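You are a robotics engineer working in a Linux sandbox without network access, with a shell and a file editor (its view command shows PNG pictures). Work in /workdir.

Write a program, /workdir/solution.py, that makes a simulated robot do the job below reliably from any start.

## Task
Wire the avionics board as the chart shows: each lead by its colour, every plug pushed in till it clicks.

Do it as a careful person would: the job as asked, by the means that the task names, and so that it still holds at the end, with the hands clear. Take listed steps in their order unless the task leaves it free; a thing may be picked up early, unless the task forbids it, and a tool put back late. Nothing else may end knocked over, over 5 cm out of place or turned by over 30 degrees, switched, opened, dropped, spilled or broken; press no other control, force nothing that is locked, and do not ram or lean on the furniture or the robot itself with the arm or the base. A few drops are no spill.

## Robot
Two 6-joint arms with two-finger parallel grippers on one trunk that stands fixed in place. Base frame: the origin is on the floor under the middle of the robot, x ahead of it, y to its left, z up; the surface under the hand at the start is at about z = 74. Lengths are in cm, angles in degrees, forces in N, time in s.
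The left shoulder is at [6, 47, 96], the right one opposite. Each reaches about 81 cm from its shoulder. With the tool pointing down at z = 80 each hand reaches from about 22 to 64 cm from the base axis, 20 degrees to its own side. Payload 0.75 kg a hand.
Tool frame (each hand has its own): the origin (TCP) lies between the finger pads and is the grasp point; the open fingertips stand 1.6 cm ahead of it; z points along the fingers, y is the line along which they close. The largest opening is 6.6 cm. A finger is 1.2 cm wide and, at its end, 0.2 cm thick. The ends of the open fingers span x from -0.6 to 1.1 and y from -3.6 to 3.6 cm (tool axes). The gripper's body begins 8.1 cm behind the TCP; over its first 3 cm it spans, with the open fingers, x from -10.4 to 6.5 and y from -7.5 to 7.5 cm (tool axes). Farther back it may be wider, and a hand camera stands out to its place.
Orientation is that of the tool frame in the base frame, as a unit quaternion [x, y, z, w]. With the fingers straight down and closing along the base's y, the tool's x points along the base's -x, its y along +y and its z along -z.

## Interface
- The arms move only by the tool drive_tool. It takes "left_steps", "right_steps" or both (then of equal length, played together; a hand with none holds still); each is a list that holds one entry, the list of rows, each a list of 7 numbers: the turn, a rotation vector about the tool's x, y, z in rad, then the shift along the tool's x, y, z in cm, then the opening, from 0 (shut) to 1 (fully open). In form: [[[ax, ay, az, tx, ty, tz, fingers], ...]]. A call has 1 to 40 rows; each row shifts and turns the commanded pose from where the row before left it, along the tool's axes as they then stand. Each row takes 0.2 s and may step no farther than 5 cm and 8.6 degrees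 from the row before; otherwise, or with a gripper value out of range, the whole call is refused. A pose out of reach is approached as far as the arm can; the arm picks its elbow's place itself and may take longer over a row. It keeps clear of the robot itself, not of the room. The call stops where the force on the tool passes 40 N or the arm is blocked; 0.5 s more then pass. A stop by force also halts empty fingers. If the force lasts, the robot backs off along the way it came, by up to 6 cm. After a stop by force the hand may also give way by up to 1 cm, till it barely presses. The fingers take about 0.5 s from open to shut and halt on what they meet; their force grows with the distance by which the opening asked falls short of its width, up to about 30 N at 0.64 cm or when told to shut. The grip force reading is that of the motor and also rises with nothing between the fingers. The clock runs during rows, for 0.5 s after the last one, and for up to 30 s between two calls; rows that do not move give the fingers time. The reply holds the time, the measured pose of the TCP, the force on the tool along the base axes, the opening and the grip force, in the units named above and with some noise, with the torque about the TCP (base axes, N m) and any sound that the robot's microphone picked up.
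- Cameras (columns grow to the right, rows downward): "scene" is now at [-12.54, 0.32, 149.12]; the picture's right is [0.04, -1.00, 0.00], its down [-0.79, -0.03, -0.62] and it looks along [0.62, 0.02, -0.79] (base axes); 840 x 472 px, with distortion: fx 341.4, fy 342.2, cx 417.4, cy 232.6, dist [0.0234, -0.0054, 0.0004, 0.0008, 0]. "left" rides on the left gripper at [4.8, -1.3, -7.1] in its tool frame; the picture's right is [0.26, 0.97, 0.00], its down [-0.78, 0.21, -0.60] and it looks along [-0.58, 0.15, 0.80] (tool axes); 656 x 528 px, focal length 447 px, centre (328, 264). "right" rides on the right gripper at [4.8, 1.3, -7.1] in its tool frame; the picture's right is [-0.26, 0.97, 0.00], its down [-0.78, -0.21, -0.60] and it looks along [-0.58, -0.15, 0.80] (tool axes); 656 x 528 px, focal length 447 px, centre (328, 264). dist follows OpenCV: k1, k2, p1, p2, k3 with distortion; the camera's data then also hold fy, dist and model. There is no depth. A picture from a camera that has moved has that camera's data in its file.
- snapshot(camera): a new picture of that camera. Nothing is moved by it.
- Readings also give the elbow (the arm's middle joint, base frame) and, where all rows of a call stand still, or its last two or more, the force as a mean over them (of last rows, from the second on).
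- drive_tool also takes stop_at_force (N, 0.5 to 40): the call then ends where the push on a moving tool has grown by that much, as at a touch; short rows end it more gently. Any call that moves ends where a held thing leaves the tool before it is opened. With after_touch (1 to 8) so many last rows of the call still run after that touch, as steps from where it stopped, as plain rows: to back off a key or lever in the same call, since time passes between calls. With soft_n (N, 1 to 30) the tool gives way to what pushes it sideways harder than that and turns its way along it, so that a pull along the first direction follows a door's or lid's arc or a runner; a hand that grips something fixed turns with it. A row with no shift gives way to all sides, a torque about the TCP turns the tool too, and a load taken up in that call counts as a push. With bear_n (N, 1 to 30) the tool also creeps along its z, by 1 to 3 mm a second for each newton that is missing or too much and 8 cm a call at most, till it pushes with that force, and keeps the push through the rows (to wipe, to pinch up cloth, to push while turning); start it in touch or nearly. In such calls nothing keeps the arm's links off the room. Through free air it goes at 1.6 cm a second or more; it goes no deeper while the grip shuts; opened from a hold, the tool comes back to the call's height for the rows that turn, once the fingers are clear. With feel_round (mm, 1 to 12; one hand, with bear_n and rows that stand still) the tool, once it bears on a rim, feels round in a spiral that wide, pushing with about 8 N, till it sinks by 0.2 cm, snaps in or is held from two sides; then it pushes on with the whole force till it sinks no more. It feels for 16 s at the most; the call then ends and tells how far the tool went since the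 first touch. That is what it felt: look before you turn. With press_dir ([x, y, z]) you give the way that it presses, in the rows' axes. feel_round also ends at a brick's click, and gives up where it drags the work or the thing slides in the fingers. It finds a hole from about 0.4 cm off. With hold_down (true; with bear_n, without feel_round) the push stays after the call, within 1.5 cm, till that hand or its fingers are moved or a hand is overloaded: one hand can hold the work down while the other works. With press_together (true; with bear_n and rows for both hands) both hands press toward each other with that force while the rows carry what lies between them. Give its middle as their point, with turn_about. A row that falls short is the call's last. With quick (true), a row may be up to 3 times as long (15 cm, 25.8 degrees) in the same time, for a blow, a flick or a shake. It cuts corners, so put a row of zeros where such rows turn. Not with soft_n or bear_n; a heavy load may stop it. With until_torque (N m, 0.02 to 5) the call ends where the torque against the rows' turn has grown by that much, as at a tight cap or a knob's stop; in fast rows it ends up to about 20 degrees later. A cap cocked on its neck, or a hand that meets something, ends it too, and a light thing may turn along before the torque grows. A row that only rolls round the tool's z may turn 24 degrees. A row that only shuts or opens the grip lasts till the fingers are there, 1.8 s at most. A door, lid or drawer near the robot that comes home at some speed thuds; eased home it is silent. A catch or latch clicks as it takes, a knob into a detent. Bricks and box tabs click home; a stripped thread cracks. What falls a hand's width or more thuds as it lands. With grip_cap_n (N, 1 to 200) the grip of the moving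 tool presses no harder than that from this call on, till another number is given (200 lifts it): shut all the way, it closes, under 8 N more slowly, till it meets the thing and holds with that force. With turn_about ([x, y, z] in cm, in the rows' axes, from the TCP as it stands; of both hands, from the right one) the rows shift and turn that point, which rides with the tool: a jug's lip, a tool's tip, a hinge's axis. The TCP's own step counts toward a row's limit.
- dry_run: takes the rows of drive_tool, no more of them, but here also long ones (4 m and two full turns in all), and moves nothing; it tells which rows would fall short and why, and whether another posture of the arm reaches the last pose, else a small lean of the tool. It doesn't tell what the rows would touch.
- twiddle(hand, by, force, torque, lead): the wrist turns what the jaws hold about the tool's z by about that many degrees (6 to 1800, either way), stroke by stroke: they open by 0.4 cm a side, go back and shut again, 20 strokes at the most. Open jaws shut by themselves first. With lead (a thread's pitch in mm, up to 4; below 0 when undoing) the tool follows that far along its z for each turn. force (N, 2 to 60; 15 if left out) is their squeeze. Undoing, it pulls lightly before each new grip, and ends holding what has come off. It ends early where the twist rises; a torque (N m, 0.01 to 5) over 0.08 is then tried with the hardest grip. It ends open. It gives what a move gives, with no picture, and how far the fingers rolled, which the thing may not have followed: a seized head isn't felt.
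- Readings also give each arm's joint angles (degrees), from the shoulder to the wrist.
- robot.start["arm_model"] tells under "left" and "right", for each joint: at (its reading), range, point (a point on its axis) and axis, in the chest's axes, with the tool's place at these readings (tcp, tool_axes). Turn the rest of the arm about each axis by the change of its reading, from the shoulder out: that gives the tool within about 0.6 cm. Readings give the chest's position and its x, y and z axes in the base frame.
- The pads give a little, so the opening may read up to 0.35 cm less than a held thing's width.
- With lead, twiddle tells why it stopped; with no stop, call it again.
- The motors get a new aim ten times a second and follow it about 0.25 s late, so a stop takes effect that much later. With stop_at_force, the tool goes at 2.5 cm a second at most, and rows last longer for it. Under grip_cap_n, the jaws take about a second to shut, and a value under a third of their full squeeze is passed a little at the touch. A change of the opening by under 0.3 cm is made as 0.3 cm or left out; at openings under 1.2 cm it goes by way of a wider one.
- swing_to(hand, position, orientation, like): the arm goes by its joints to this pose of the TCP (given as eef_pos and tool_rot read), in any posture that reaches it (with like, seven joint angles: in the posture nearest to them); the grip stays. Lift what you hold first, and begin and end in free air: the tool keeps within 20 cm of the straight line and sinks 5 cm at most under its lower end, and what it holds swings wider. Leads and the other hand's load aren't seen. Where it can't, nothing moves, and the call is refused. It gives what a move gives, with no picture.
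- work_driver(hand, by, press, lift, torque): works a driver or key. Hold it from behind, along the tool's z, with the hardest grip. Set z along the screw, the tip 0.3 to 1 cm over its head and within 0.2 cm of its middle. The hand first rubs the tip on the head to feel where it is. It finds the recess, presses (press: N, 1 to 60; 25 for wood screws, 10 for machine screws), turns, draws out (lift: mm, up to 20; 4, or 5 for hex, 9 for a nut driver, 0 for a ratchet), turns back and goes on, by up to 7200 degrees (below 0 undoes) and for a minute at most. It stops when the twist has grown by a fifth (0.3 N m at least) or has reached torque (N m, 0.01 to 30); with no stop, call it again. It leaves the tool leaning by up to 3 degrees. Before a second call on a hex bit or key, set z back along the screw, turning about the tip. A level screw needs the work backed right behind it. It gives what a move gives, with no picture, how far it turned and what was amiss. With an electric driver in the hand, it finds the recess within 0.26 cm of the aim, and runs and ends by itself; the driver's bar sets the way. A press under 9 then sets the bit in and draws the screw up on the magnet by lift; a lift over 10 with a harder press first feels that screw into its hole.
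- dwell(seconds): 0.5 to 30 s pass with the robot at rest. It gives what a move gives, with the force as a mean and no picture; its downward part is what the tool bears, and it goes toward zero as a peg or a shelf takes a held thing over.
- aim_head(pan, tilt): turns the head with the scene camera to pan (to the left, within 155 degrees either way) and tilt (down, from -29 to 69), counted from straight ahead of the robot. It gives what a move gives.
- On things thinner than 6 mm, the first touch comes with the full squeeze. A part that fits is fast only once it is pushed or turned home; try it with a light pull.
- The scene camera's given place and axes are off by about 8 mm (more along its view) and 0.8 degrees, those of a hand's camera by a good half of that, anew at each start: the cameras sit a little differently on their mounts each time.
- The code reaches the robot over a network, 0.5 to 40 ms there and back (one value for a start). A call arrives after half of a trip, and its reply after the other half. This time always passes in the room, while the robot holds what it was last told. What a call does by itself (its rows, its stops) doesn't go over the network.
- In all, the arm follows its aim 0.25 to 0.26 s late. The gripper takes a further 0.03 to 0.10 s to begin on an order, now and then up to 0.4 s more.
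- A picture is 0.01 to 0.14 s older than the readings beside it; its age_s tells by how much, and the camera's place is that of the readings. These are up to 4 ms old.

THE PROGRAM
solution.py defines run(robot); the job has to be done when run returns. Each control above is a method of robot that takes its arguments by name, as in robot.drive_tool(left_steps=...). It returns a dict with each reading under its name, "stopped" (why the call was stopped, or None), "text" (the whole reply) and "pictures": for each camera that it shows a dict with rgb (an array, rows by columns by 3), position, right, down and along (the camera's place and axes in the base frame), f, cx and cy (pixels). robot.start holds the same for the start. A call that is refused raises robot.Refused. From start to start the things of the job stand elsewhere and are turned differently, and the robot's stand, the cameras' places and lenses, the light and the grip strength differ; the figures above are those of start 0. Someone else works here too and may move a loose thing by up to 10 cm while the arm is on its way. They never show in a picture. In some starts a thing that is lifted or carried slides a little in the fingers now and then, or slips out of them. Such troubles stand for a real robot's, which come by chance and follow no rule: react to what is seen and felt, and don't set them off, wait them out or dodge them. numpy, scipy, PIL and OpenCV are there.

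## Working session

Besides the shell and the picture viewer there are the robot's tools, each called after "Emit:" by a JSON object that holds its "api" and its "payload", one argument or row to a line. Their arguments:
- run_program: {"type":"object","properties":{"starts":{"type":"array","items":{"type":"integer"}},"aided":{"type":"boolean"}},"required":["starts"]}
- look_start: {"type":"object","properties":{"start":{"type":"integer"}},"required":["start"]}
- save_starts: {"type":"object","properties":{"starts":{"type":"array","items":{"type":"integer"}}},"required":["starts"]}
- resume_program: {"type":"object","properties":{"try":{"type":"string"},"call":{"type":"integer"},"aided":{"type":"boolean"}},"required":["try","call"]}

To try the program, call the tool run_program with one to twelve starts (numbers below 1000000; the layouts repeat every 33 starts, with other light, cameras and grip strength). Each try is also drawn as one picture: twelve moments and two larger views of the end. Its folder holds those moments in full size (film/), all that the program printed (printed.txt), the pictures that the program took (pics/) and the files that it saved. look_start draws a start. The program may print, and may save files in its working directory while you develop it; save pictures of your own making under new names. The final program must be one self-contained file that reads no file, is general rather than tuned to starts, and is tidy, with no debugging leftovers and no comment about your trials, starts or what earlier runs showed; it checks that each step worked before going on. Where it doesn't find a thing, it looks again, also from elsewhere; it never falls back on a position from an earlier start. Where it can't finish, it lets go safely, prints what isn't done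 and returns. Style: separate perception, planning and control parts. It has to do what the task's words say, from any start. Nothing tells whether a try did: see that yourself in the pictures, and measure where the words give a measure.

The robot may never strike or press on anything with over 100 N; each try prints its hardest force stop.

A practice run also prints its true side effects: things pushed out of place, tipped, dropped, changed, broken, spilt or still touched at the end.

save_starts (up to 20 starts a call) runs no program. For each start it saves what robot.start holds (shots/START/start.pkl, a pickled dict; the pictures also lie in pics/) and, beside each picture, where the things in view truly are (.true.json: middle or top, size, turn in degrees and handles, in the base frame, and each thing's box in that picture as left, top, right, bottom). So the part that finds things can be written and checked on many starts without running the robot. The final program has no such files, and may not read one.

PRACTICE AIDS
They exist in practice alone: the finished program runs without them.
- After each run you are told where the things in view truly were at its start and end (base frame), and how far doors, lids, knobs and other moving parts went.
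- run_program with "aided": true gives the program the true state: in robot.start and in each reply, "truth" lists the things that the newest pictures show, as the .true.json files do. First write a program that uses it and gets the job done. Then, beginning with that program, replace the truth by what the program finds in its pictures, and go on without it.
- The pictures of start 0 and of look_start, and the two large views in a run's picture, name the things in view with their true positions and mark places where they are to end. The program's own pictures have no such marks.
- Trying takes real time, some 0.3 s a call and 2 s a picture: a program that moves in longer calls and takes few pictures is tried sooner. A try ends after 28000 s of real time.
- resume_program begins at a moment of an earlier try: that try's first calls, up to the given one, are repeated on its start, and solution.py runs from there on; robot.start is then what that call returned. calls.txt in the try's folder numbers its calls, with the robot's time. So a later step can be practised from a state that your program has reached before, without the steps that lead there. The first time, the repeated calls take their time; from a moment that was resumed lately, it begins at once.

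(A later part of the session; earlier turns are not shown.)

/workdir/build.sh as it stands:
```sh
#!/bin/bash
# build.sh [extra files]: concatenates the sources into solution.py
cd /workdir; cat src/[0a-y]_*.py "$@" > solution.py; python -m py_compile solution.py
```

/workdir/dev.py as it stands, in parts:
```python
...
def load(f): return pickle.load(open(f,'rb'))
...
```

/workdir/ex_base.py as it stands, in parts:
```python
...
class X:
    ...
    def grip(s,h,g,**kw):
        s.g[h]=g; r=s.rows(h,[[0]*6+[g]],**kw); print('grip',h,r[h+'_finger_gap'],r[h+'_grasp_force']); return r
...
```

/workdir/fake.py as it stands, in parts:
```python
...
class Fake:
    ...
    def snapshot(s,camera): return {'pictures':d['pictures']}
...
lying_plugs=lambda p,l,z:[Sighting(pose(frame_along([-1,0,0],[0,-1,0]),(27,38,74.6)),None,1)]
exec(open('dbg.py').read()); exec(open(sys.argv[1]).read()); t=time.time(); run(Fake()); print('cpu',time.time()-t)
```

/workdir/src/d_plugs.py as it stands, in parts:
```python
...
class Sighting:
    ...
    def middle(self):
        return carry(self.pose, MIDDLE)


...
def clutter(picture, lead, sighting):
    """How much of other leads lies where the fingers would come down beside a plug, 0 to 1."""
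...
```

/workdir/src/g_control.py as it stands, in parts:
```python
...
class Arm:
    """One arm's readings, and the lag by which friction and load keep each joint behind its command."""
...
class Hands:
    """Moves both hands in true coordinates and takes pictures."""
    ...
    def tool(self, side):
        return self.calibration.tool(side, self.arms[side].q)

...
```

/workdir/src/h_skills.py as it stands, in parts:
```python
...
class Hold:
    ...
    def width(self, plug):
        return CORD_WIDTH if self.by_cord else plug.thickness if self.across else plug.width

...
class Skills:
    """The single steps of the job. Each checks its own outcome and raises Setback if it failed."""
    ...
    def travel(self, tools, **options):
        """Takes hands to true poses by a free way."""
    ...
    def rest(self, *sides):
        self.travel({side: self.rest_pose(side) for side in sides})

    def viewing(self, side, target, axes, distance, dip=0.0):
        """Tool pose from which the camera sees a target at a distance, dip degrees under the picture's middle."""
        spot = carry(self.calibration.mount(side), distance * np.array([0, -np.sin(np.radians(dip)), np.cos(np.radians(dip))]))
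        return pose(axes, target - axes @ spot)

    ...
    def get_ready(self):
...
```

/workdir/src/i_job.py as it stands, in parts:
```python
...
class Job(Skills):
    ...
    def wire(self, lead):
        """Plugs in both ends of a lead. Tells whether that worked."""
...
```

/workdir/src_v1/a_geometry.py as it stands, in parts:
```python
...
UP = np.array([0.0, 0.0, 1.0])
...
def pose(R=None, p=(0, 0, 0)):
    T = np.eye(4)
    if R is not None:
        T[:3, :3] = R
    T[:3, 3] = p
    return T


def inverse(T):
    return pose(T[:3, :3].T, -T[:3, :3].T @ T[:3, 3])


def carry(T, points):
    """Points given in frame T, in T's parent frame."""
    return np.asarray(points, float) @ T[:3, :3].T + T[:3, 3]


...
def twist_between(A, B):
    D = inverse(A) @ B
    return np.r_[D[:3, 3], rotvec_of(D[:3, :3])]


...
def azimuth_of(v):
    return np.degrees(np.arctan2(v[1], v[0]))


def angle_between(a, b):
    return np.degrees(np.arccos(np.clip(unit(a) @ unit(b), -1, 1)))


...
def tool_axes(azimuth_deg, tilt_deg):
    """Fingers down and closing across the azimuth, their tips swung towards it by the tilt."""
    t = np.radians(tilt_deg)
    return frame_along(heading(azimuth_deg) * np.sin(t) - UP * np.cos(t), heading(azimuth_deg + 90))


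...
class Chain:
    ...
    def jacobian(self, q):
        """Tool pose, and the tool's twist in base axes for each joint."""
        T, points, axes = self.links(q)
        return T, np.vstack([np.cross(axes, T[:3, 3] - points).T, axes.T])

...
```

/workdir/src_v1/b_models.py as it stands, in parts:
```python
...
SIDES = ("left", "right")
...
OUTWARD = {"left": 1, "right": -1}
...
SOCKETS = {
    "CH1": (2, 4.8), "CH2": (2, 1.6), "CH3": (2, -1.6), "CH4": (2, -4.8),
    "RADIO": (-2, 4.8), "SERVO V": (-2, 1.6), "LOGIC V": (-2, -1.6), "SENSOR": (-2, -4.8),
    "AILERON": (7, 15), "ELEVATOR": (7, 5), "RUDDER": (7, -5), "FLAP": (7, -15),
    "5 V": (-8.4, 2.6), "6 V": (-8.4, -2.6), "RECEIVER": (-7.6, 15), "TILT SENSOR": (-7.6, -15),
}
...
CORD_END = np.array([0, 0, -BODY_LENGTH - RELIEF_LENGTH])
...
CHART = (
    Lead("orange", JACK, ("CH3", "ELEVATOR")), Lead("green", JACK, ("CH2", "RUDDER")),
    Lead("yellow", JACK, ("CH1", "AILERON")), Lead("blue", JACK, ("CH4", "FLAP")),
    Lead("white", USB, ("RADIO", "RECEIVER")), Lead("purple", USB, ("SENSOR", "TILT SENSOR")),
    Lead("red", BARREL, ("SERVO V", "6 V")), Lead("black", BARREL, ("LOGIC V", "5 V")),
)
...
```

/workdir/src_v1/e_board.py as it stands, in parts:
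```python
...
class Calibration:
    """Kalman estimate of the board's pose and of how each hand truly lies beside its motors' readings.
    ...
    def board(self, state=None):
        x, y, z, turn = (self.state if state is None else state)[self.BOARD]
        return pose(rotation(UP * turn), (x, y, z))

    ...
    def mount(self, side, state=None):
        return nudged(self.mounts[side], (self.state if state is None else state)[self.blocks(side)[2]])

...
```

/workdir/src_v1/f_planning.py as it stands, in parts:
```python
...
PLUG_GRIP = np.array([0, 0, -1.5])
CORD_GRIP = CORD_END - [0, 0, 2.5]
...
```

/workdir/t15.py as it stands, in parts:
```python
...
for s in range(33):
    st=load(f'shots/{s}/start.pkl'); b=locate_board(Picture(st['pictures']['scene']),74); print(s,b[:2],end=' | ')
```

```bash
cd /workdir && cat > dbg.py <<'E'

# ---- debugging hooks (development only)
import pickle, time, traceback
np.set_printoptions(precision=2, suppress=True, linewidth=200)
LOG = []; D = {'n': 0, 't': 0, 'truth': None, 'calls': 0}; OUT = open('dbg.txt', 'w')
_print = print
def say(*a): _print('%5.0f c%d' % (D['t'], D['calls']), *a, file=OUT, flush=True)
def print(*a): say('!!', *a)
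class Spy:
    def __init__(s, robot): s._r = robot; s.start = robot.start; s.Refused = robot.Refused
    def __getattr__(s, name):
        f = getattr(s._r, name)
        def call(**kw):
            r = f(**kw); D['calls'] += 1; D['t'] = r.get('t', D['t'])
            if name == 'snapshot':
                D['n'] += 1; D['truth'] = r.get('truth'); p = r['pictures'][kw['camera']]
                D['meta'] = {k: v for k, v in p.items() if k != 'rgb'}; D['cam'] = kw['camera']
            else:
                ex = [l for l in r['text'].split('\n') if l and not l.startswith(('t:', 'left_', 'right_', 'chest', 'head ', 'left joints', 'right joints'))]
                if ex: say('>>', ' | '.join(ex)[:230])
                LOG.append(('call', D['calls'], name, {k: v for k, v in r.items() if k not in ('pictures', 'truth', 'text')}))
            return r
        return call
_read = Arm.read
def read(s, reply):
    c, q0, dr = s.commanded, s.q, s.driven.copy(); _read(s, reply)
    if c is not None: LOG.append(('arm', D['calls'], s.side, dict(cmd=c, q0=q0, q=s.q, after=s.commanded, driven=dr, pressing=s.pressing, w=s.wrench, J=s.chain.jacobian(s.q)[1])))
Arm.read = read
_look = Hands.look
def look(s, side):
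    p = _look(s, side); p.n = D['n']; p.truth = D['truth']; p.call = D['calls']
    LOG.append(('look', D['n'], dict(side=side, call=D['calls'], meta=D['meta'], pose=p.pose, gains=s.gains[side], mount=s.calibration.mount(side), gap=s.arms[side].gap, q=s.arms[side].q, truth=D['truth'], board=s.calibration.board(), tool=s.tool(side))))
    return p
Hands.look = look
def true_plug(p, lead, middle):
    ts = [t for t in (p.truth or []) if t['name'] == lead.colour + ' plug']
    return min(ts, key=lambda t: np.linalg.norm(np.array(t['centre']) - middle), default=None)
_find = find_plug
def find_plug(p, lead, expected):
    s = _find(p, lead, expected); LOG.append(('find', p.n, lead.colour, (expected.pose, expected.covariance), s and (s.pose, s.covariance, s.mark)))
    if s is None: say('  pic', p.n, 'NO', lead.colour, 'expected', expected.middle); return s
    c = carry(s.pose, (lead.plug.tip + CORD_END) / 2); t = true_plug(p, lead, c)
    say('  pic', p.n, 'mark %.2f' % s.mark, 'at', s.middle, 'moved', s.middle - expected.middle, 'tilt %.0f' % angle_between(s.pose[:3, 2], -UP),
        '' if lead.plug.round else 'roll %.0f' % np.degrees(twist_between(expected.pose, s.pose)[5]), *(('err', c - t['centre'], t['tilt']) if t else ()))
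    return s
_lying = lying_plugs
def lying_plugs(p, lead, z):
    f = _lying(p, lead, z)
    for s in f: LOG.append(('find', p.n, lead.colour, (s.pose, s.covariance), (s.pose, s.covariance, s.mark)))
    if f: say('  pic', p.n, 'lying', *[(s.middle[:2].round(1).tolist(), round(azimuth_of(s.pose[:3, 2])), round(s.mark, 2), round(float(clutter(p, lead, s)), 1)) for s in f])
    return f
_observe = Calibration.observe
def observe(s, side, q, p, names, least):
    before = inverse(s.tool(side, q)) @ s.board(); n = _observe(s, side, q, p, names, least)
    at = [*SOCKETS[names[0]], 0] if len(names) == 1 else [0, 0, 0]
    if least < 5 or n < 5: say('  pic', p.n, side, 'sockets', n, 'shift', s.tool(side, q)[:3, :3] @ (carry(inverse(s.tool(side, q)) @ s.board(), at) - carry(before, at)))
    return n
Calibration.observe = observe
_close = Skills.close_on
def close_on(s, side, hold):
    try: _close(s, side, hold)
    finally: say('  closed', side, s.arms[side].gap, 'grip', carry(hold.grip, CORD_GRIP if hold.by_cord else PLUG_GRIP), 'slant %.0f' % angle_between(hold.grip[:3, 2], UP), 'az %.0f' % azimuth_of(s.hands.tool(side)[:3, 2]), 'across' * bool(hold.across))
Skills.close_on = close_on
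_measure = Skills.measure_hold
def measure_hold(s, side, p):
    ok = _measure(s, side, p); g = s.holds[side].grip; say('  hold', side, ok, carry(g, PLUG_GRIP), 'slant %.0f' % angle_between(g[:3, 2], UP), 'gap', s.arms[side].gap); return ok
Skills.measure_hold = measure_hold
_settle = Hands.settle
def settle(s, side, tool, point, *a):
    c = D['calls']; _settle(s, side, tool, point, *a); LOG.append(('settle', D['calls'] - c, carry(s.tool(side), point) - carry(tool, point)))
    if a and a[0] < .18: say('  settled', D['calls'] - c, carry(s.tool(side), point) - carry(tool, point), 'az %.0f' % azimuth_of(tool[:3, 2]), 'q', np.degrees(s.arms[side].q).round())
Hands.settle = settle
_press = Hands.press
def press(s, side, tool, point, newtons):
    def tip(): return carry(s.tool(side), point) - np.r_[carry(tool, point)[:2], s.calibration.board()[2, 3]]
    b = tip()
    try: _press(s, side, tool, point, newtons)
    finally: say('  press', newtons, *(('from', b) if newtons < 5 else ()), 'tip', tip(), 'turn', np.degrees(twist_between(tool, s.tool(side))[3:]).round(1), 'F', s.arms[side].wrench[:3], 'gap', s.arms[side].gap)
Hands.press = press
def trace(name):
    f = getattr(Job, name)
    def g(s, *a):
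        say(name.upper(), s.lead and s.lead.colour, *[x for x in a if isinstance(x, (str, int))], *['cord' if x.by_cord else 'across' if x.across else 'plug' for x in a if isinstance(x, Hold)]); r = f(s, *a)
        if name == 'plan': say('  plan %.1f' % r.cost, r.side, r.socket, {k: 'cord' if h.by_cord else 'across' if h.across else 'plug' for k, h in r.holds.items()})
        return r
    setattr(Job, name, g)
for name in ('take_from_table', 'pass_free_end', 'take_over', 'release_end', 'plug_in', 'plan', 'recover', 'lay_down', 'unplug'):
    if hasattr(Job, name): trace(name)
def dump(k=None, name='log.pkl'):
    st = k and dict(state=k.calibration.state, cov=k.calibration.covariance, mounts=k.calibration.mounts, gains=k.hands.gains, wall=k.planner and k.planner.wall_y)
    pickle.dump((LOG, st), open(name, 'wb'))
def scene(k): k.hands.snapshot('scene'); say('  pic', D['n'], 'scene')
def overview(k):
    for side in SIDES[1:]:
        k.arms[side].opening = 1.0
        k.travel({side: k.viewing(side, k.calibration.board()[:3, 3] + 3 * UP, tool_axes(-20 * OUTWARD[side], 15), 32, 10)}); say('  pic', k.hands.look(side).n, 'overview'); k.rest(side)
E
python - <<'E'
exec(open('dev.py').read())
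open('keys.py','w').write('KEYS = '+repr({tuple(load(f'shots/{s}/start.pkl')['left_eef_pos']):s for s in range(33)})+'\ndef start_number(robot): return min(KEYS.items(), key=lambda kv: np.linalg.norm(np.array(kv[0]) - robot.start["left_eef_pos"]))[1]\n')
E
cat > exp.py <<'E'
def run(robot):
    n = start_number(robot); k = Job(Spy(robot)); t0 = time.time()
    _lg = Skills.let_go
    def let_go(s, side):
        s.hands.look(side); _lg(s, side); say('  pic', s.hands.look(side).n, 'after let go')
    Skills.let_go = let_go
    try:
        k.get_ready(); say('board', k.calibration.state[:4], 'wall', k.planner.wall_y)
        for lead in (CHART[n % 8],):
            say('RESULT', lead.colour, k.wire(lead)); scene(k)
        k.rest(*SIDES); overview(k)
    except Exception: say(traceback.format_exc())
    finally: dump(k); say('real', time.time() - t0)
E
sed -i "s|^exec(open('dbg.py').read()); exec|exec(open('keys.py').read()); start_number=lambda r:int(sys.argv[2]); clutter=lambda *a:0\nlying_plugs=lambda p,l,z:[Sighting(pose(frame_along([-1,0,0],[0,-1,0]),(27,38 if l.colour in 'orange yellow white black' else -40,74.6)),None,1)]\nexec(open('dbg.py').read()); exec|; s|or 1.05|or GAP[h]|" fake.py && python - <<'E'
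s=open('fake.py').read()
s=s.replace("exec(open('dbg.py').read()); exec(","exec(open('dbg.py').read()); GAP={}\n_c=Skills.close_on\ndef c_(s,side,hold): GAP[side]=hold.width(s.lead.plug)-.15; _c(s,side,hold)\nSkills.close_on=c_\nexec(")
open('fake.py','w').write(s)
E
for n in 3 5 0; do python fake.py exp.py $n; grep -v "pic\|hold\|press" dbg.txt | cut -c1-200; done
```

```text
   33 c29 board [44.85 -3.6  77.2   0.  ] wall -63.5
   39 c37 TAKE_FROM_TABLE blue right
   46 c47   closed right 1.05 grip [0.17 0.   1.33] slant 50 az 180 
   48 c49 PLAN blue
   48 c49   plan 1.1 left CH4 {'left': 'plug', 'right': 'plug'}
   48 c49 PASS_FREE_END blue right plug
   60 c58   closed left 1.05 grip [0.18 0.   0.9 ] slant 50 az -100 
   60 c59 PLAN blue
   60 c59   plan 1.1 left CH4 {'left': 'plug', 'right': 'plug'}
   60 c59 PLUG_IN blue left CH4
   66 c66   settled 4 [-0.39 -0.02 -0.28] az -80 q [ 46.  57.  61.  56.  31. -75.]
   74 c74 PLUG_IN blue right FLAP
   80 c81   settled 4 [ 0.01 -0.06 -0.15] az -30 q [ 49.  45.  85. -63.  58. 118.]
   87 c89 RESULT blue True
   91 c93 real 9.294501781463623
   91 c93 !! cpu 9.346933364868164
   33 c29 board [44.85 -3.6  77.2   0.  ] wall -63.5
   39 c37 TAKE_FROM_TABLE purple right
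   46 c47   closed right 1.55 grip [0.11 0.   1.4 ] slant 50 az 180 
   48 c49 PLAN purple
   48 c49   plan 1.1 left SENSOR {'left': 'across', 'right': 'plug'}
   48 c49 PASS_FREE_END purple right across
   60 c58   closed left 0.85 grip [0.2 0.  0.9] slant 50 az -90 across
   60 c59 PLAN purple
   60 c59   plan 0.3 right TILT SENSOR {'right': 'plug', 'left': 'across'}
   60 c59 PLUG_IN purple right TILT SENSOR
   66 c66   settled 4 [0.   0.41 0.14] az 0 q [ 63.  26. 127. -92.  43. 144.]
   74 c74 PLUG_IN purple left SENSOR
   79 c81   settled 4 [-0.21 -0.01 -0.26] az -90 q [ 47.  55.  65.  62.  36. -87.]
   87 c89 RESULT purple True
   91 c93 real 7.873986005783081
   91 c93 !! cpu 7.916356086730957
   33 c29 board [44.85 -3.6  77.2   0.  ] wall -63.5
   39 c37 TAKE_FROM_TABLE orange left
   44 c44   closed left 1.05 grip [-0.03  0.02  1.11] slant 50 az 179 
   46 c46 PLAN orange
   46 c46   plan 1.2 left CH3 {'left': 'plug', 'right': 'plug'}
   46 c46 PASS_FREE_END orange left plug
   58 c55   closed right 1.05 grip [ 0.17 -0.    0.89] slant 50 az 80 
   58 c56 PLAN orange
   58 c56   plan 0.3 left CH3 {'left': 'plug', 'right': 'plug'}
   58 c56 PLUG_IN orange left CH3
   68 c63   settled 4 [-0.23 -0.17 -0.01] az -90 q [ 42.  55.  63.  61.  41. -89.]
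   76 c71 PLUG_IN orange right ELEVATOR
   82 c78   settled 4 [-0.33  0.03 -0.25] az 10 q [ 57.  56.  62. -60.  40.  87.]
   89 c86 RESULT orange True
   93 c90 real 12.339686155319214
   93 c90 !! cpu 12.386205673217773
```

```bash
cd /workdir && ./build.sh keys.py dbg.py exp.py
```

```text
(no output)
```

Emit:
{"api": "run_program", "payload": {
  "starts": [0,1,2,3,4,5,6,7,12,13,19,23],
  "aided": true
}}

```text
start 0: the program ran to its end; ended at 103 s after 70 calls; force stops 0; side effects: none; picture: runs/013_start0/film.png
truly, at the start (base frame, cm): yellow lead middle [42.9, 22.1, 74.3]; yellow plug middle [30.0, 16.9, 74.6], turned -71.0 degrees; yellow plug middle [56.2, 26.3, 74.6], turned -72.0 degrees; green lead middle [46.8, -30.3, 74.3]; green plug middle [33.2, -26.7, 74.6], turned -101.0 degrees; green plug middle [60.2, -34.2, 74.6], turned -112.0 degrees; orange lead middle [55.6, 34.9, 74.3]; orange plug middle [41.7, 36.0, 74.6], turned -97.0 degrees; orange plug middle [69.4, 32.7, 74.6], turned -97.0 degrees; blue lead middle [43.5, -38.7, 74.3]; blue plug middle [29.6, -39.1, 74.6], turned -86.0 degrees; blue plug middle [57.4, -37.1, 74.6], turned -86.0 degrees; white lead middle [54.5, 24.7, 74.3]; white plug middle [40.8, 24.2, 74.5], turned -90.0 degrees; white plug middle [68.2, 24.1, 74.5], turned -90.0 degrees; red lead middle [54.3, -42.8, 74.3]
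truly, at the end (base frame, cm): yellow lead middle [42.9, 22.1, 74.3]; yellow plug middle [29.9, 17.0, 74.6], turned -71.0 degrees; yellow plug middle [56.3, 26.3, 74.6], turned -72.0 degrees; green lead middle [46.8, -30.3, 74.3]; green plug middle [33.2, -26.7, 74.6], turned -101.0 degrees; green plug middle [60.2, -34.2, 74.6], turned -112.0 degrees; orange lead middle [43.5, 13.0, 75.4]; orange plug middle [32.6, 9.7, 74.7], turned 170.0 degrees; orange plug middle [50.9, 6.4, 75.6], turned -27.0 degrees; blue lead middle [43.5, -38.7, 74.3]; blue plug middle [29.6, -39.1, 74.6], turned -86.0 degrees; blue plug middle [57.4, -37.1, 74.6], turned -86.0 degrees; white lead middle [54.5, 24.7, 74.3]; white plug middle [40.8, 24.2, 74.5], turned -90.0 degrees; white plug middle [68.2, 24.1, 74.5], turned -90.0 degrees; red lead middle [54.3, -42.8, 74.3]

start 1: the program ran to its end; ended at 157 s after 136 calls; force stops 3, the hardest at 40 N; side effects: none; picture: runs/013_start1/film.png
truly, at the start (base frame, cm): yellow lead middle [54.0, 28.0, 74.3]; yellow plug middle [40.4, 24.8, 74.6], turned -79.0 degrees; yellow plug middle [67.8, 30.0, 74.6], turned -79.0 degrees; green lead middle [41.9, -28.8, 74.3]; green plug middle [28.2, -26.3, 74.6], turned -98.0 degrees; green plug middle [55.8, -30.2, 74.6], turned -98.0 degrees; orange lead middle [51.0, 40.1, 74.3]; orange plug middle [37.0, 40.1, 74.6], turned -93.0 degrees; orange plug middle [64.9, 38.9, 74.6], turned -93.0 degrees; blue lead middle [46.3, -37.7, 74.3]; blue plug middle [32.4, -36.2, 74.6], turned -94.0 degrees; blue plug middle [60.2, -38.0, 74.6], turned -94.0 degrees; white lead middle [42.8, 20.1, 74.3]; white plug middle [29.1, 20.0, 74.5], turned -92.0 degrees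; white plug middle [56.5, 19.1, 74.5], turned -92.0 degrees; red lead middle [44.6, -45.6, 74.3]
truly, at the end (base frame, cm): yellow lead middle [54.0, 28.0, 74.3]; yellow plug middle [40.4, 24.8, 74.6], turned -79.0 degrees; yellow plug middle [67.8, 30.0, 74.6], turned -79.0 degrees; green lead middle [40.8, -3.6, 81.2]; green plug middle [34.3, -6.5, 74.9], turned -136.0 degrees; green plug middle [50.2, -2.4, 79.0], turned -51.0 degrees; orange lead middle [51.0, 40.1, 74.3]; orange plug middle [37.0, 40.1, 74.6], turned -93.0 degrees; orange plug middle [64.9, 38.9, 74.6], turned -93.0 degrees; blue lead middle [46.3, -37.7, 74.3]; blue plug middle [32.4, -36.2, 74.6], turned -94.0 degrees; blue plug middle [60.2, -38.0, 74.6], turned -94.0 degrees; white lead middle [42.8, 20.1, 74.3]; white plug middle [29.1, 20.0, 74.5], turned -92.0 degrees; white plug middle [56.5, 19.1, 74.5], turned -92.0 degrees; red lead middle [44.6, -45.6, 74.3]

start 2: the program ran to its end; ended at 184 s after 148 calls; force stops 3, the hardest at 42 N; side effects: none; picture: runs/013_start2/film.png
truly, at the start (base frame, cm): yellow lead middle [32.9, 22.0, 74.3]; yellow plug middle [46.5, 25.0, 74.6], turned -76.0 degrees; green lead middle [33.8, -29.0, 74.3]; green plug middle [47.2, -32.5, 74.6], turned -108.0 degrees; orange lead middle [33.5, 38.7, 74.3]; orange plug middle [47.4, 40.8, 74.6], turned -79.0 degrees; blue lead middle [46.1, -41.2, 74.3]; blue plug middle [32.3, -39.3, 74.6], turned -95.0 degrees; blue plug middle [60.0, -41.9, 74.6], turned -95.0 degrees; white lead middle [43.9, 22.9, 74.3]; white plug middle [30.3, 20.6, 74.5], turned -83.0 degrees; white plug middle [57.5, 24.1, 74.5], turned -83.0 degrees; red lead middle [38.7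, -47.5, 74.3]; red plug middle [25.2, -50.0, 74.6], turned -77.0 degrees; red plug middle [52.0, -43.8, 74.6], turned -77.0 degrees; black lead middle [33.4, 30.9, 74.3]
truly, at the end (base frame, cm): yellow lead middle [11.2, 1.2, 65.6]; yellow plug middle [16.9, 3.6, 74.7], turned -51.0 degrees; green lead middle [33.8, -29.0, 74.3]; green plug middle [20.8, -24.1, 74.6], turned -108.0 degrees; green plug middle [47.2, -32.5, 74.6], turned -108.0 degrees; orange lead middle [33.5, 38.7, 74.3]; orange plug middle [47.4, 40.8, 74.6], turned -79.0 degrees; blue lead middle [46.1, -41.2, 74.3]; blue plug middle [32.3, -39.3, 74.6], turned -95.0 degrees; blue plug middle [60.0, -41.9, 74.6], turned -95.0 degrees; white lead middle [43.9, 22.8, 74.3]; white plug middle [30.5, 20.4, 74.5], turned -89.0 degrees; white plug middle [57.5, 24.2, 74.5], turned -85.0 degrees; red lead middle [38.7, -47.5, 74.3]; red plug middle [25.2, -50.0, 74.6], turned -77.0 degrees; red plug middle [52.0, -43.8, 74.6], turned -77.0 degrees

start 3: the program ran to its end; ended at 145 s after 115 calls; force stops 4, the hardest at 41 N; side effects: none; picture: runs/013_start3/film.png
truly, at the start (base frame, cm): yellow lead middle [39.2, 27.9, 74.3]; yellow plug middle [25.2, 28.2, 74.6], turned -94.0 degrees; yellow plug middle [53.1, 26.7, 74.6], turned -93.0 degrees; green lead middle [37.0, -27.1, 74.3]; green plug middle [23.1, -25.8, 74.6], turned -93.0 degrees; green plug middle [50.9, -27.4, 74.6], turned -93.0 degrees; orange lead middle [48.3, 38.6, 74.3]; orange plug middle [34.4, 37.8, 74.6], turned -89.0 degrees; orange plug middle [62.3, 38.3, 74.6], turned -89.0 degrees; blue lead middle [37.9, -39.8, 74.3]; blue plug middle [24.0, -39.7, 74.6], turned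 -90.0 degrees; blue plug middle [51.4, -36.8, 74.6], turned -75.0 degrees; white lead middle [39.8, 22.9, 74.3]; white plug middle [26.0, 23.2, 74.5], turned -94.0 degrees; white plug middle [53.4, 21.5, 74.5], turned -94.0 degrees; red lead middle [50.9, -40.1, 74.3]
truly, at the end (base frame, cm): yellow lead middle [39.2, 27.9, 74.3]; yellow plug middle [25.2, 28.2, 74.6], turned -94.0 degrees; yellow plug middle [53.1, 26.7, 74.6], turned -93.0 degrees; green lead middle [37.0, -27.1, 74.3]; green plug middle [23.1, -25.8, 74.6], turned -93.0 degrees; green plug middle [50.9, -27.4, 74.6], turned -93.0 degrees; orange lead middle [48.3, 38.6, 74.3]; orange plug middle [34.4, 37.8, 74.6], turned -89.0 degrees; orange plug middle [62.3, 38.3, 74.6], turned -89.0 degrees; blue lead middle [36.6, -7.7, 81.2]; blue plug middle [30.3, -10.3, 74.7], turned -163.0 degrees; blue plug middle [45.3, -8.8, 78.6], turned -54.0 degrees; white lead middle [39.8, 22.9, 74.3]; white plug middle [26.0, 23.2, 74.5], turned -94.0 degrees; white plug middle [53.4, 21.5, 74.5], turned -94.0 degrees; red lead middle [50.9, -40.1, 74.3]

start 4: the program ran to its end; ended at 124 s after 84 calls; force stops 0; side effects: none; picture: runs/013_start4/film.png
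truly, at the start (base frame, cm): yellow lead middle [46.6, 26.0, 74.3]; yellow plug middle [32.8, 24.4, 74.6], turned -89.0 degrees; yellow plug middle [60.5, 26.5, 74.6], turned -88.0 degrees; green lead middle [46.1, -29.5, 74.3]; green plug middle [32.2, -29.2, 74.6], turned -89.0 degrees; green plug middle [60.1, -28.6, 74.6], turned -89.0 degrees; orange lead middle [35.9, 38.4, 74.3]; orange plug middle [22.0, 37.7, 74.6], turned -90.0 degrees; orange plug middle [49.9, 37.9, 74.6], turned -90.0 degrees; blue lead middle [38.4, -39.1, 74.3]; blue plug middle [24.4, -38.6, 74.6], turned -90.0 degrees; blue plug middle [52.3, -38.5, 74.6], turned -90.0 degrees; white lead middle [34.2, 22.1, 74.3]; white plug middle [47.9, 22.4, 74.5], turned -86.0 degrees; red lead middle [43.4, -46.9, 74.3]; red plug middle [30.4, -42.4, 74.6], turned -107.0 degrees
truly, at the end (base frame, cm): yellow lead middle [47.5, 30.8, 74.4]; yellow plug middle [35.8, 38.3, 74.6], turned -131.0 degrees; yellow plug middle [60.8, 26.9, 74.6], turned -100.0 degrees; green lead middle [46.1, -29.5, 74.3]; green plug middle [32.2, -29.2, 74.6], turned -89.0 degrees; green plug middle [60.1, -28.6, 74.6], turned -89.0 degrees; orange lead middle [36.1, 38.6, 74.3]; orange plug middle [22.2, 37.7, 74.6], turned -87.0 degrees; orange plug middle [50.1, 37.9, 74.6], turned -91.0 degrees; blue lead middle [38.4, -39.1, 74.3]; blue plug middle [24.4, -38.6, 74.6], turned -90.0 degrees; blue plug middle [52.3, -38.5, 74.6], turned -90.0 degrees; white lead middle [37.9, 5.7, 78.0]; white plug middle [32.9, -2.0, 77.7], turned -106.0 degrees; white plug middle [34.3, 11.1, 76.0], turned -28.0 degrees; red lead middle [43.4, -46.9, 74.3]

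start 5: the program ran to its end; ended at 220 s after 210 calls; force stops 1, the hardest at 48 N; side effects: none; picture: runs/013_start5/film.png
truly, at the start (base frame, cm): yellow lead middle [42.9, 27.8, 74.3]; yellow plug middle [29.0, 27.2, 74.6], turned -90.0 degrees; yellow plug middle [56.9, 27.1, 74.6], turned -90.0 degrees; green lead middle [44.8, -31.8, 74.3]; green plug middle [30.8, -31.2, 74.6], turned -90.0 degrees; green plug middle [58.7, -31.3, 74.6], turned -90.0 degrees; orange lead middle [56.9, 39.2, 74.3]; orange plug middle [43.3, 42.1, 74.6], turned -105.0 degrees; orange plug middle [70.3, 35.1, 74.6], turned -105.0 degrees; blue lead middle [48.5, -39.0, 74.3]; blue plug middle [34.5, -38.4, 74.6], turned -90.0 degrees; blue plug middle [62.4, -38.4, 74.6], turned -90.0 degrees; white lead middle [42.6, 20.6, 74.3]; white plug middle [29.2, 17.9, 74.5], turned -81.0 degrees; white plug middle [56.3, 22.2, 74.5], turned -81.0 degrees; red lead middle [52.5, -44.2, 74.3]
truly, at the end (base frame, cm): yellow lead middle [42.9, 27.8, 74.3]; yellow plug middle [29.0, 27.2, 74.6], turned -90.0 degrees; yellow plug middle [56.9, 27.1, 74.6], turned -90.0 degrees; green lead middle [44.8, -31.8, 74.3]; green plug middle [30.8, -31.2, 74.6], turned -90.0 degrees; green plug middle [58.7, -31.3, 74.6], turned -90.0 degrees; orange lead middle [56.9, 39.2, 74.3]; orange plug middle [43.3, 42.1, 74.6], turned -105.0 degrees; orange plug middle [70.3, 35.1, 74.6], turned -105.0 degrees; blue lead middle [48.5, -39.0, 74.3]; blue plug middle [34.5, -38.4, 74.6], turned -90.0 degrees; blue plug middle [62.4, -38.4, 74.6], turned -90.0 degrees; white lead middle [42.6, 20.6, 74.3]; white plug middle [29.2, 17.9, 74.5], turned -81.0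 degrees; white plug middle [56.3, 22.2, 74.5], turned -81.0 degrees; red lead middle [52.5, -44.2, 74.3]

start 6: the program ran to its end; ended at 157 s after 116 calls; force stops 0; side effects: none; picture: runs/013_start6/film.png
truly, at the start (base frame, cm): yellow lead middle [33.0, 23.6, 74.3]; yellow plug middle [46.9, 25.1, 74.6], turned -82.0 degrees; green lead middle [36.6, -28.6, 74.3]; green plug middle [22.7, -29.1, 74.6], turned -85.0 degrees; green plug middle [50.5, -26.9, 74.6], turned -85.0 degrees; orange lead middle [40.9, 39.4, 74.3]; orange plug middle [27.1, 37.4, 74.6], turned -84.0 degrees; orange plug middle [54.9, 40.4, 74.6], turned -84.0 degrees; blue lead middle [44.2, -44.0, 74.3]; blue plug middle [31.1, -49.1, 74.6], turned -67.0 degrees; blue plug middle [56.7, -38.0, 74.6], turned -67.0 degrees; white lead middle [45.9, 25.6, 74.3]; white plug middle [32.2, 25.3, 74.5], turned -90.0 degrees; white plug middle [59.6, 24.8, 74.5], turned -91.0 degrees; red lead middle [33.6, -46.9, 74.3]; red plug middle [46.5, -51.7, 74.6], turned -113.0 degrees
truly, at the end (base frame, cm): yellow lead middle [33.0, 23.6, 74.3]; yellow plug middle [46.9, 25.1, 74.6], turned -82.0 degrees; green lead middle [36.6, -28.6, 74.3]; green plug middle [22.7, -29.1, 74.6], turned -85.0 degrees; green plug middle [50.5, -26.9, 74.6], turned -85.0 degrees; orange lead middle [40.9, 39.4, 74.3]; orange plug middle [27.1, 37.4, 74.6], turned -84.0 degrees; orange plug middle [54.9, 40.4, 74.6], turned -84.0 degrees; blue lead middle [41.0, -39.9, 74.4]; blue plug middle [30.0, -48.6, 74.6], turned 127.0 degrees; blue plug middle [53.3, -33.7, 74.6], turned -73.0 degrees; white lead middle [45.9, 25.6, 74.3]; white plug middle [32.2, 25.3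, 74.5], turned -90.0 degrees; white plug middle [59.6, 24.8, 74.5], turned -91.0 degrees; red lead middle [31.0, -1.5, 83.6]; red plug middle [36.3, -2.3, 78.5], turned 111.0 degrees

start 7: the program ran to its end; ended at 103 s after 70 calls; force stops 0; side effects: none; picture: runs/013_start7/film.png
truly, at the start (base frame, cm): yellow lead middle [38.8, 20.7, 74.3]; yellow plug middle [24.9, 19.9, 74.6], turned -89.0 degrees; yellow plug middle [52.8, 20.4, 74.6], turned -89.0 degrees; green lead middle [49.4, -37.5, 74.3]; green plug middle [35.5, -37.3, 74.6], turned -88.0 degrees; green plug middle [63.4, -36.5, 74.6], turned -88.0 degrees; orange lead middle [49.6, 33.2, 74.3]; orange plug middle [36.0, 30.1, 74.6], turned -80.0 degrees; orange plug middle [63.4, 35.2, 74.6], turned -80.0 degrees; blue lead middle [40.0, -45.6, 74.3]; blue plug middle [26.1, -45.1, 74.6], turned -90.0 degrees; blue plug middle [54.0, -45.0, 74.6], turned -90.0 degrees; white lead middle [41.0, 15.0, 74.3]; white plug middle [27.5, 12.6, 74.5], turned -82.0 degrees; white plug middle [54.7, 16.4, 74.5], turned -82.0 degrees; red lead middle [48.7, -50.1, 74.3]
truly, at the end (base frame, cm): yellow lead middle [38.8, 20.7, 74.3]; yellow plug middle [24.9, 19.9, 74.6], turned -89.0 degrees; yellow plug middle [52.8, 20.4, 74.6], turned -89.0 degrees; green lead middle [49.4, -37.5, 74.3]; green plug middle [35.5, -37.3, 74.6], turned -88.0 degrees; green plug middle [63.4, -36.5, 74.6], turned -88.0 degrees; orange lead middle [49.6, 33.2, 74.3]; orange plug middle [36.0, 30.1, 74.6], turned -80.0 degrees; orange plug middle [63.4, 35.2, 74.6], turned -80.0 degrees; blue lead middle [40.0, -45.6, 74.3]; blue plug middle [26.1, -45.1, 74.6], turned -90.0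 degrees; blue plug middle [54.0, -45.0, 74.6], turned -90.0 degrees; white lead middle [41.0, 15.0, 74.3]; white plug middle [27.5, 12.6, 74.5], turned -82.0 degrees; white plug middle [54.7, 16.4, 74.5], turned -82.0 degrees; red lead middle [48.7, -50.1, 74.3]

start 12: the program ran to its end; ended at 114 s after 82 calls; force stops 0; side effects: none; picture: runs/013_start12/film.png
truly, at the start (base frame, cm): yellow lead middle [37.3, 10.8, 74.3]; yellow plug middle [24.3, 6.0, 74.6], turned -75.0 degrees; yellow plug middle [50.8, 14.6, 74.6], turned -72.0 degrees; green lead middle [41.5, -41.9, 74.4]; green plug middle [28.5, -37.9, 74.6], turned -115.0 degrees; green plug middle [55.2, -41.2, 74.6], turned -86.0 degrees; orange lead middle [50.7, 29.7, 74.3]; orange plug middle [37.3, 33.4, 74.6], turned -108.0 degrees; orange plug middle [63.9, 24.9, 74.6], turned -108.0 degrees; blue lead middle [47.9, -51.3, 74.3]; blue plug middle [33.9, -51.4, 74.6], turned -87.0 degrees; blue plug middle [61.8, -50.1, 74.6], turned -87.0 degrees; white lead middle [44.7, 11.4, 74.3]; white plug middle [31.1, 12.7, 74.5], turned -105.0 degrees; white plug middle [58.4, 11.3, 74.5], turned -84.0 degrees; red lead middle [49.4, -43.1, 74.3]
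truly, at the end (base frame, cm): yellow lead middle [37.3, 10.8, 74.3]; yellow plug middle [24.3, 6.0, 74.6], turned -75.0 degrees; yellow plug middle [50.8, 14.6, 74.6], turned -72.0 degrees; green lead middle [41.5, -41.9, 74.4]; green plug middle [28.5, -37.9, 74.6], turned -115.0 degrees; green plug middle [55.2, -41.2, 74.6], turned -86.0 degrees; orange lead middle [50.7, 29.7, 74.3]; orange plug middle [37.3, 33.4, 74.6], turned -108.0 degrees; orange plug middle [63.9, 24.9, 74.6], turned -108.0 degrees; blue lead middle [47.9, -51.3, 74.3]; blue plug middle [33.9, -51.4, 74.6], turned -87.0 degrees; blue plug middle [61.8, -50.1, 74.6], turned -87.0 degrees; white lead middle [27.6, -3.2, 77.0]; white plug middle [34.5, 0.7, 78.0], turned 1.0 degrees; white plug middle [27.5, -13.9, 75.0], turned -123.0 degrees; red lead middle [49.4, -43.1, 74.3]

start 13: the program ran to its end; ended at 120 s after 97 calls; force stops 0; side effects: none; picture: runs/013_start13/film.png
truly, at the start (base frame, cm): yellow lead middle [41.9, 21.1, 74.4]; yellow plug middle [28.1, 19.2, 74.6], turned -86.0 degrees; yellow plug middle [55.9, 21.4, 74.6], turned -92.0 degrees; green lead middle [39.9, -30.9, 74.3]; green plug middle [25.9, -30.0, 74.6], turned -91.0 degrees; green plug middle [53.8, -30.6, 74.6], turned -91.0 degrees; orange lead middle [40.3, 37.4, 74.3]; orange plug middle [26.4, 36.7, 74.6], turned -89.0 degrees; orange plug middle [54.3, 37.0, 74.6], turned -89.0 degrees; blue lead middle [41.8, -39.8, 74.3]; blue plug middle [27.9, -39.0, 74.6], turned -91.0 degrees; blue plug middle [55.8, -39.5, 74.6], turned -91.0 degrees; white lead middle [48.7, 21.0, 74.3]; white plug middle [35.2, 23.0, 74.5], turned -95.0 degrees; white plug middle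 [61.8, 17.0, 74.5], turned -102.0 degrees; red lead middle [42.0, -48.5, 74.3]
truly, at the end (base frame, cm): yellow lead middle [41.9, 21.1, 74.4]; yellow plug middle [28.1, 19.2, 74.6], turned -86.0 degrees; yellow plug middle [55.9, 21.4, 74.6], turned -92.0 degrees; green lead middle [39.9, -30.9, 74.3]; green plug middle [25.9, -30.0, 74.6], turned -91.0 degrees; green plug middle [53.8, -30.6, 74.6], turned -91.0 degrees; orange lead middle [40.3, 37.4, 74.3]; orange plug middle [26.4, 36.7, 74.6], turned -89.0 degrees; orange plug middle [54.3, 37.0, 74.6], turned -89.0 degrees; blue lead middle [41.8, -39.8, 74.3]; blue plug middle [27.9, -39.0, 74.6], turned -91.0 degrees; blue plug middle [55.8, -39.5, 74.6], turned -91.0 degrees; white lead middle [48.7, 21.0, 74.3]; white plug middle [35.2, 23.0, 74.5], turned -95.0 degrees; white plug middle [61.8, 17.0, 74.5], turned -102.0 degrees; red lead middle [42.0, -48.5, 74.3]

start 19: the program ran to its end; ended at 167 s after 134 calls; force stops 0; side effects: none; picture: runs/013_start19/film.png
truly, at the start (base frame, cm): yellow lead middle [43.9, 26.4, 74.3]; yellow plug middle [30.0, 27.2, 74.6], turned -96.0 degrees; yellow plug middle [57.8, 24.5, 74.6], turned -96.0 degrees; green lead middle [47.7, -27.4, 74.3]; green plug middle [33.8, -26.8, 74.6], turned -90.0 degrees; green plug middle [61.7, -26.8, 74.6], turned -90.0 degrees; orange lead middle [52.7, 34.2, 74.3]; orange plug middle [38.8, 34.0, 74.6], turned -91.0 degrees; orange plug middle [66.7, 33.4, 74.6], turned -91.0 degrees; blue lead middle [52.4, -43.2, 74.3]; blue plug middle [38.5, -42.2, 74.6], turned -91.0 degrees; blue plug middle [66.4, -42.9, 74.6], turned -91.0 degrees; white lead middle [47.9, 22.1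, 74.3]; white plug middle [34.2, 21.9, 74.5], turned -92.0 degrees; white plug middle [61.5, 21.1, 74.5], turned -92.0 degrees; red lead middle [41.7, -44.9, 74.3]
truly, at the end (base frame, cm): yellow lead middle [43.9, 26.4, 74.3]; yellow plug middle [30.0, 27.2, 74.6], turned -96.0 degrees; yellow plug middle [57.8, 24.5, 74.6], turned -96.0 degrees; green lead middle [47.7, -27.3, 74.3]; green plug middle [33.8, -26.8, 74.6], turned -90.0 degrees; green plug middle [61.7, -26.7, 74.6], turned -90.0 degrees; orange lead middle [52.7, 34.2, 74.3]; orange plug middle [38.8, 34.0, 74.6], turned -91.0 degrees; orange plug middle [66.7, 33.4, 74.6], turned -91.0 degrees; blue lead middle [51.6, -18.0, 80.0]; blue plug middle [48.2, -26.4, 74.7], turned 86.0 degrees; blue plug middle [50.4, -8.8, 79.0], turned -86.0 degrees; white lead middle [47.9, 22.1, 74.3]; white plug middle [34.2, 21.9, 74.5], turned -92.0 degrees; white plug middle [61.5, 21.1, 74.5], turned -92.0 degrees; red lead middle [41.7, -44.9, 74.3]

start 23: the program ran to its end; ended at 119 s after 90 calls; force stops 0; side effects: none; picture: runs/013_start23/film.png
truly, at the start (base frame, cm): yellow lead middle [50.8, 21.9, 74.3]; yellow plug middle [36.8, 22.4, 74.6], turned -95.0 degrees; yellow plug middle [64.6, 20.1, 74.6], turned -95.0 degrees; green lead middle [53.8, -32.4, 74.3]; green plug middle [40.3, -35.7, 74.6], turned -72.0 degrees; green plug middle [67.1, -28.0, 74.6], turned -71.0 degrees; orange lead middle [49.2, 35.3, 74.3]; orange plug middle [35.3, 33.3, 74.6], turned -84.0 degrees; orange plug middle [63.1, 36.1, 74.6], turned -84.0 degrees; blue lead middle [53.2, -42.6, 74.3]; blue plug middle [39.4, -44.6, 74.6], turned -80.0 degrees; blue plug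 middle [66.8, -39.5, 74.6], turned -80.0 degrees; white lead middle [44.1, 16.2, 74.3]; white plug middle [30.8, 13.2, 74.5], turned -79.0 degrees; white plug middle [57.7, 18.2, 74.5], turned -79.0 degrees; red lead middle [42.6, -49.4, 74.3]
truly, at the end (base frame, cm): yellow lead middle [50.6, 22.4, 74.4]; yellow plug middle [36.7, 20.6, 74.6], turned 100.0 degrees; yellow plug middle [64.4, 24.5, 74.6], turned 94.0 degrees; green lead middle [53.8, -32.4, 74.3]; green plug middle [40.3, -35.7, 74.6], turned -72.0 degrees; green plug middle [67.1, -28.0, 74.6], turned -71.0 degrees; orange lead middle [49.2, 35.3, 74.3]; orange plug middle [35.3, 33.3, 74.6], turned -84.0 degrees; orange plug middle [63.1, 36.1, 74.6], turned -84.0 degrees; blue lead middle [53.2, -42.6, 74.3]; blue plug middle [39.4, -44.6, 74.6], turned -80.0 degrees; blue plug middle [66.8, -39.5, 74.6], turned -80.0 degrees; white lead middle [44.1, 16.2, 74.3]; white plug middle [30.8, 13.2, 74.5], turned -79.0 degrees; white plug middle [57.7, 18.2, 74.5], turned -79.0 degrees; red lead middle [42.6, -49.4, 74.3]
```

```bash
cd /workdir; for d in runs/013*; do echo "$d: $(grep -h 'RESULT\|real' $d/dbg.txt | tr '\n' ' ') snaps $(grep -c snap $d/dbg.txt)"; grep '!!' $d/dbg.txt | cut -c1-150; done
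```

```text
runs/013_start0:    94 c65 RESULT orange False   103 c70 real 259.938928604126  snaps 0
   78 c57 !! orange lead: no free way for the left and right hand
   78 c57 !! orange lead: no free way for the left and right hand
   78 c57 !! orange lead: no free way for the left and right hand
   78 c57 !! orange lead: no free way for the left and right hand
runs/013_start1:   149 c131 RESULT green False   157 c136 real 396.38658714294434  snaps 0
  137 c120 !! green lead: no click from CH2
  140 c121 !! green lead: a move was stopped: stopped in row 3 (left hand): the force on the tool passed its limit at 40 N (the readings are from afte
  142 c122 !! green lead: a move was stopped: stopped in row 3 (left hand): the force on the tool passed its limit at 40 N (the readings are from afte
  145 c123 !! green lead: a move was stopped: stopped in row 3 (left hand): the force on the tool passed its limit at 40 N (the readings are from afte
runs/013_start12:   106 c77 RESULT white False   114 c82 real 260.405841588974  snaps 0
   72 c49 !! white lead: the hanging plug is not to be seen
   95 c63 !! white lead: the plug is not to be seen in the fingers
   98 c66 !! white lead: the plug is not to be seen in the fingers
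  101 c69 !! white lead: the plug is not to be seen in the fingers
runs/013_start13:   114 c92 RESULT purple True   120 c97 real 273.9706542491913  snaps 2
runs/013_start19:   159 c129 RESULT blue False   167 c134 real 517.4799120426178  snaps 0
   64 c47 !! blue lead: a move was stopped: stopped in row 9 (right hand): the held thing left the tool; the commanded pose is now the measured one
   64 c47 !! blue lead: the lead has slipped from the right hand
   73 c50 !! blue lead: the plug isn't where it was
  155 c121 !! blue lead: a move was stopped: stopped in row 2 (left hand): the held thing left the tool; the commanded pose is now the measured one
runs/013_start2:   176 c143 RESULT yellow False   184 c148 real 489.266273021698  snaps 0
  136 c101 !! yellow lead: a move was stopped: stopped in row 1 (left hand): the force on the tool passed its limit at 40 N (the readings are from aft
  139 c102 !! yellow lead: a move was stopped: stopped in row 3 (left hand): the force on the tool passed its limit at 40 N (the readings are from aft
  168 c132 !! yellow lead: a push was stopped: stopped in row 3 (left hand): the force on the tool passed its limit at 42 N (the readings are from aft
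  172 c135 !! yellow lead: the plug is not to be seen in the fingers
runs/013_start23:   114 c86 RESULT black True   118 c90 real 306.8175721168518  snaps 2
runs/013_start3:   136 c110 RESULT blue False   145 c115 real 392.4789707660675  snaps 0
  120 c98 !! blue lead: a move was stopped: stopped in row 1 (left hand): the force on the tool passed its limit at 41 N (the readings are from after 
  128 c100 !! blue lead: a move was stopped: stopped in row 3 (left hand): the force on the tool passed its limit at 40 N (the readings are from after
  130 c101 !! blue lead: a move was stopped: stopped in row 3 (left hand): the force on the tool passed its limit at 40 N (the readings are from after
  132 c102 !! blue lead: a move was stopped: stopped in row 3 (left hand): the force on the tool passed its limit at 40 N (the readings are from after
runs/013_start4:   114 c79 RESULT white False   124 c84 real 406.9378192424774  snaps 0
  100 c62 !! white lead: the plug is not to be seen in the fingers
  103 c65 !! white lead: the plug is not to be seen in the fingers
  106 c68 !! white lead: the plug is not to be seen in the fingers
  110 c71 !! white lead: the plug is not to be seen in the fingers
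runs/013_start5:   212 c205 RESULT purple False   220 c210 real 544.4149677753448  snaps 0
  125 c109 !! purple lead: no click from TILT SENSOR
  173 c162 !! purple lead: no click from TILT SENSOR
  204 c194 !! purple lead: a push was stopped: stopped in row 3 (right hand): the force on the tool passed its limit at 48 N (the readings are from af
  208 c197 !! purple lead: the plug is not to be seen in the fingers
runs/013_start6:   152 c112 RESULT red True   157 c116 real 376.87813663482666  snaps 2
runs/013_start7:    95 c65 RESULT black False   103 c70 real 254.71410155296326  snaps 0
   76 c57 !! black lead: no free way for the left and right hand
   76 c57 !! black lead: no free way for the left and right hand
   76 c57 !! black lead: no free way for the left and right hand
   76 c57 !! black lead: no free way for the left and right hand
```

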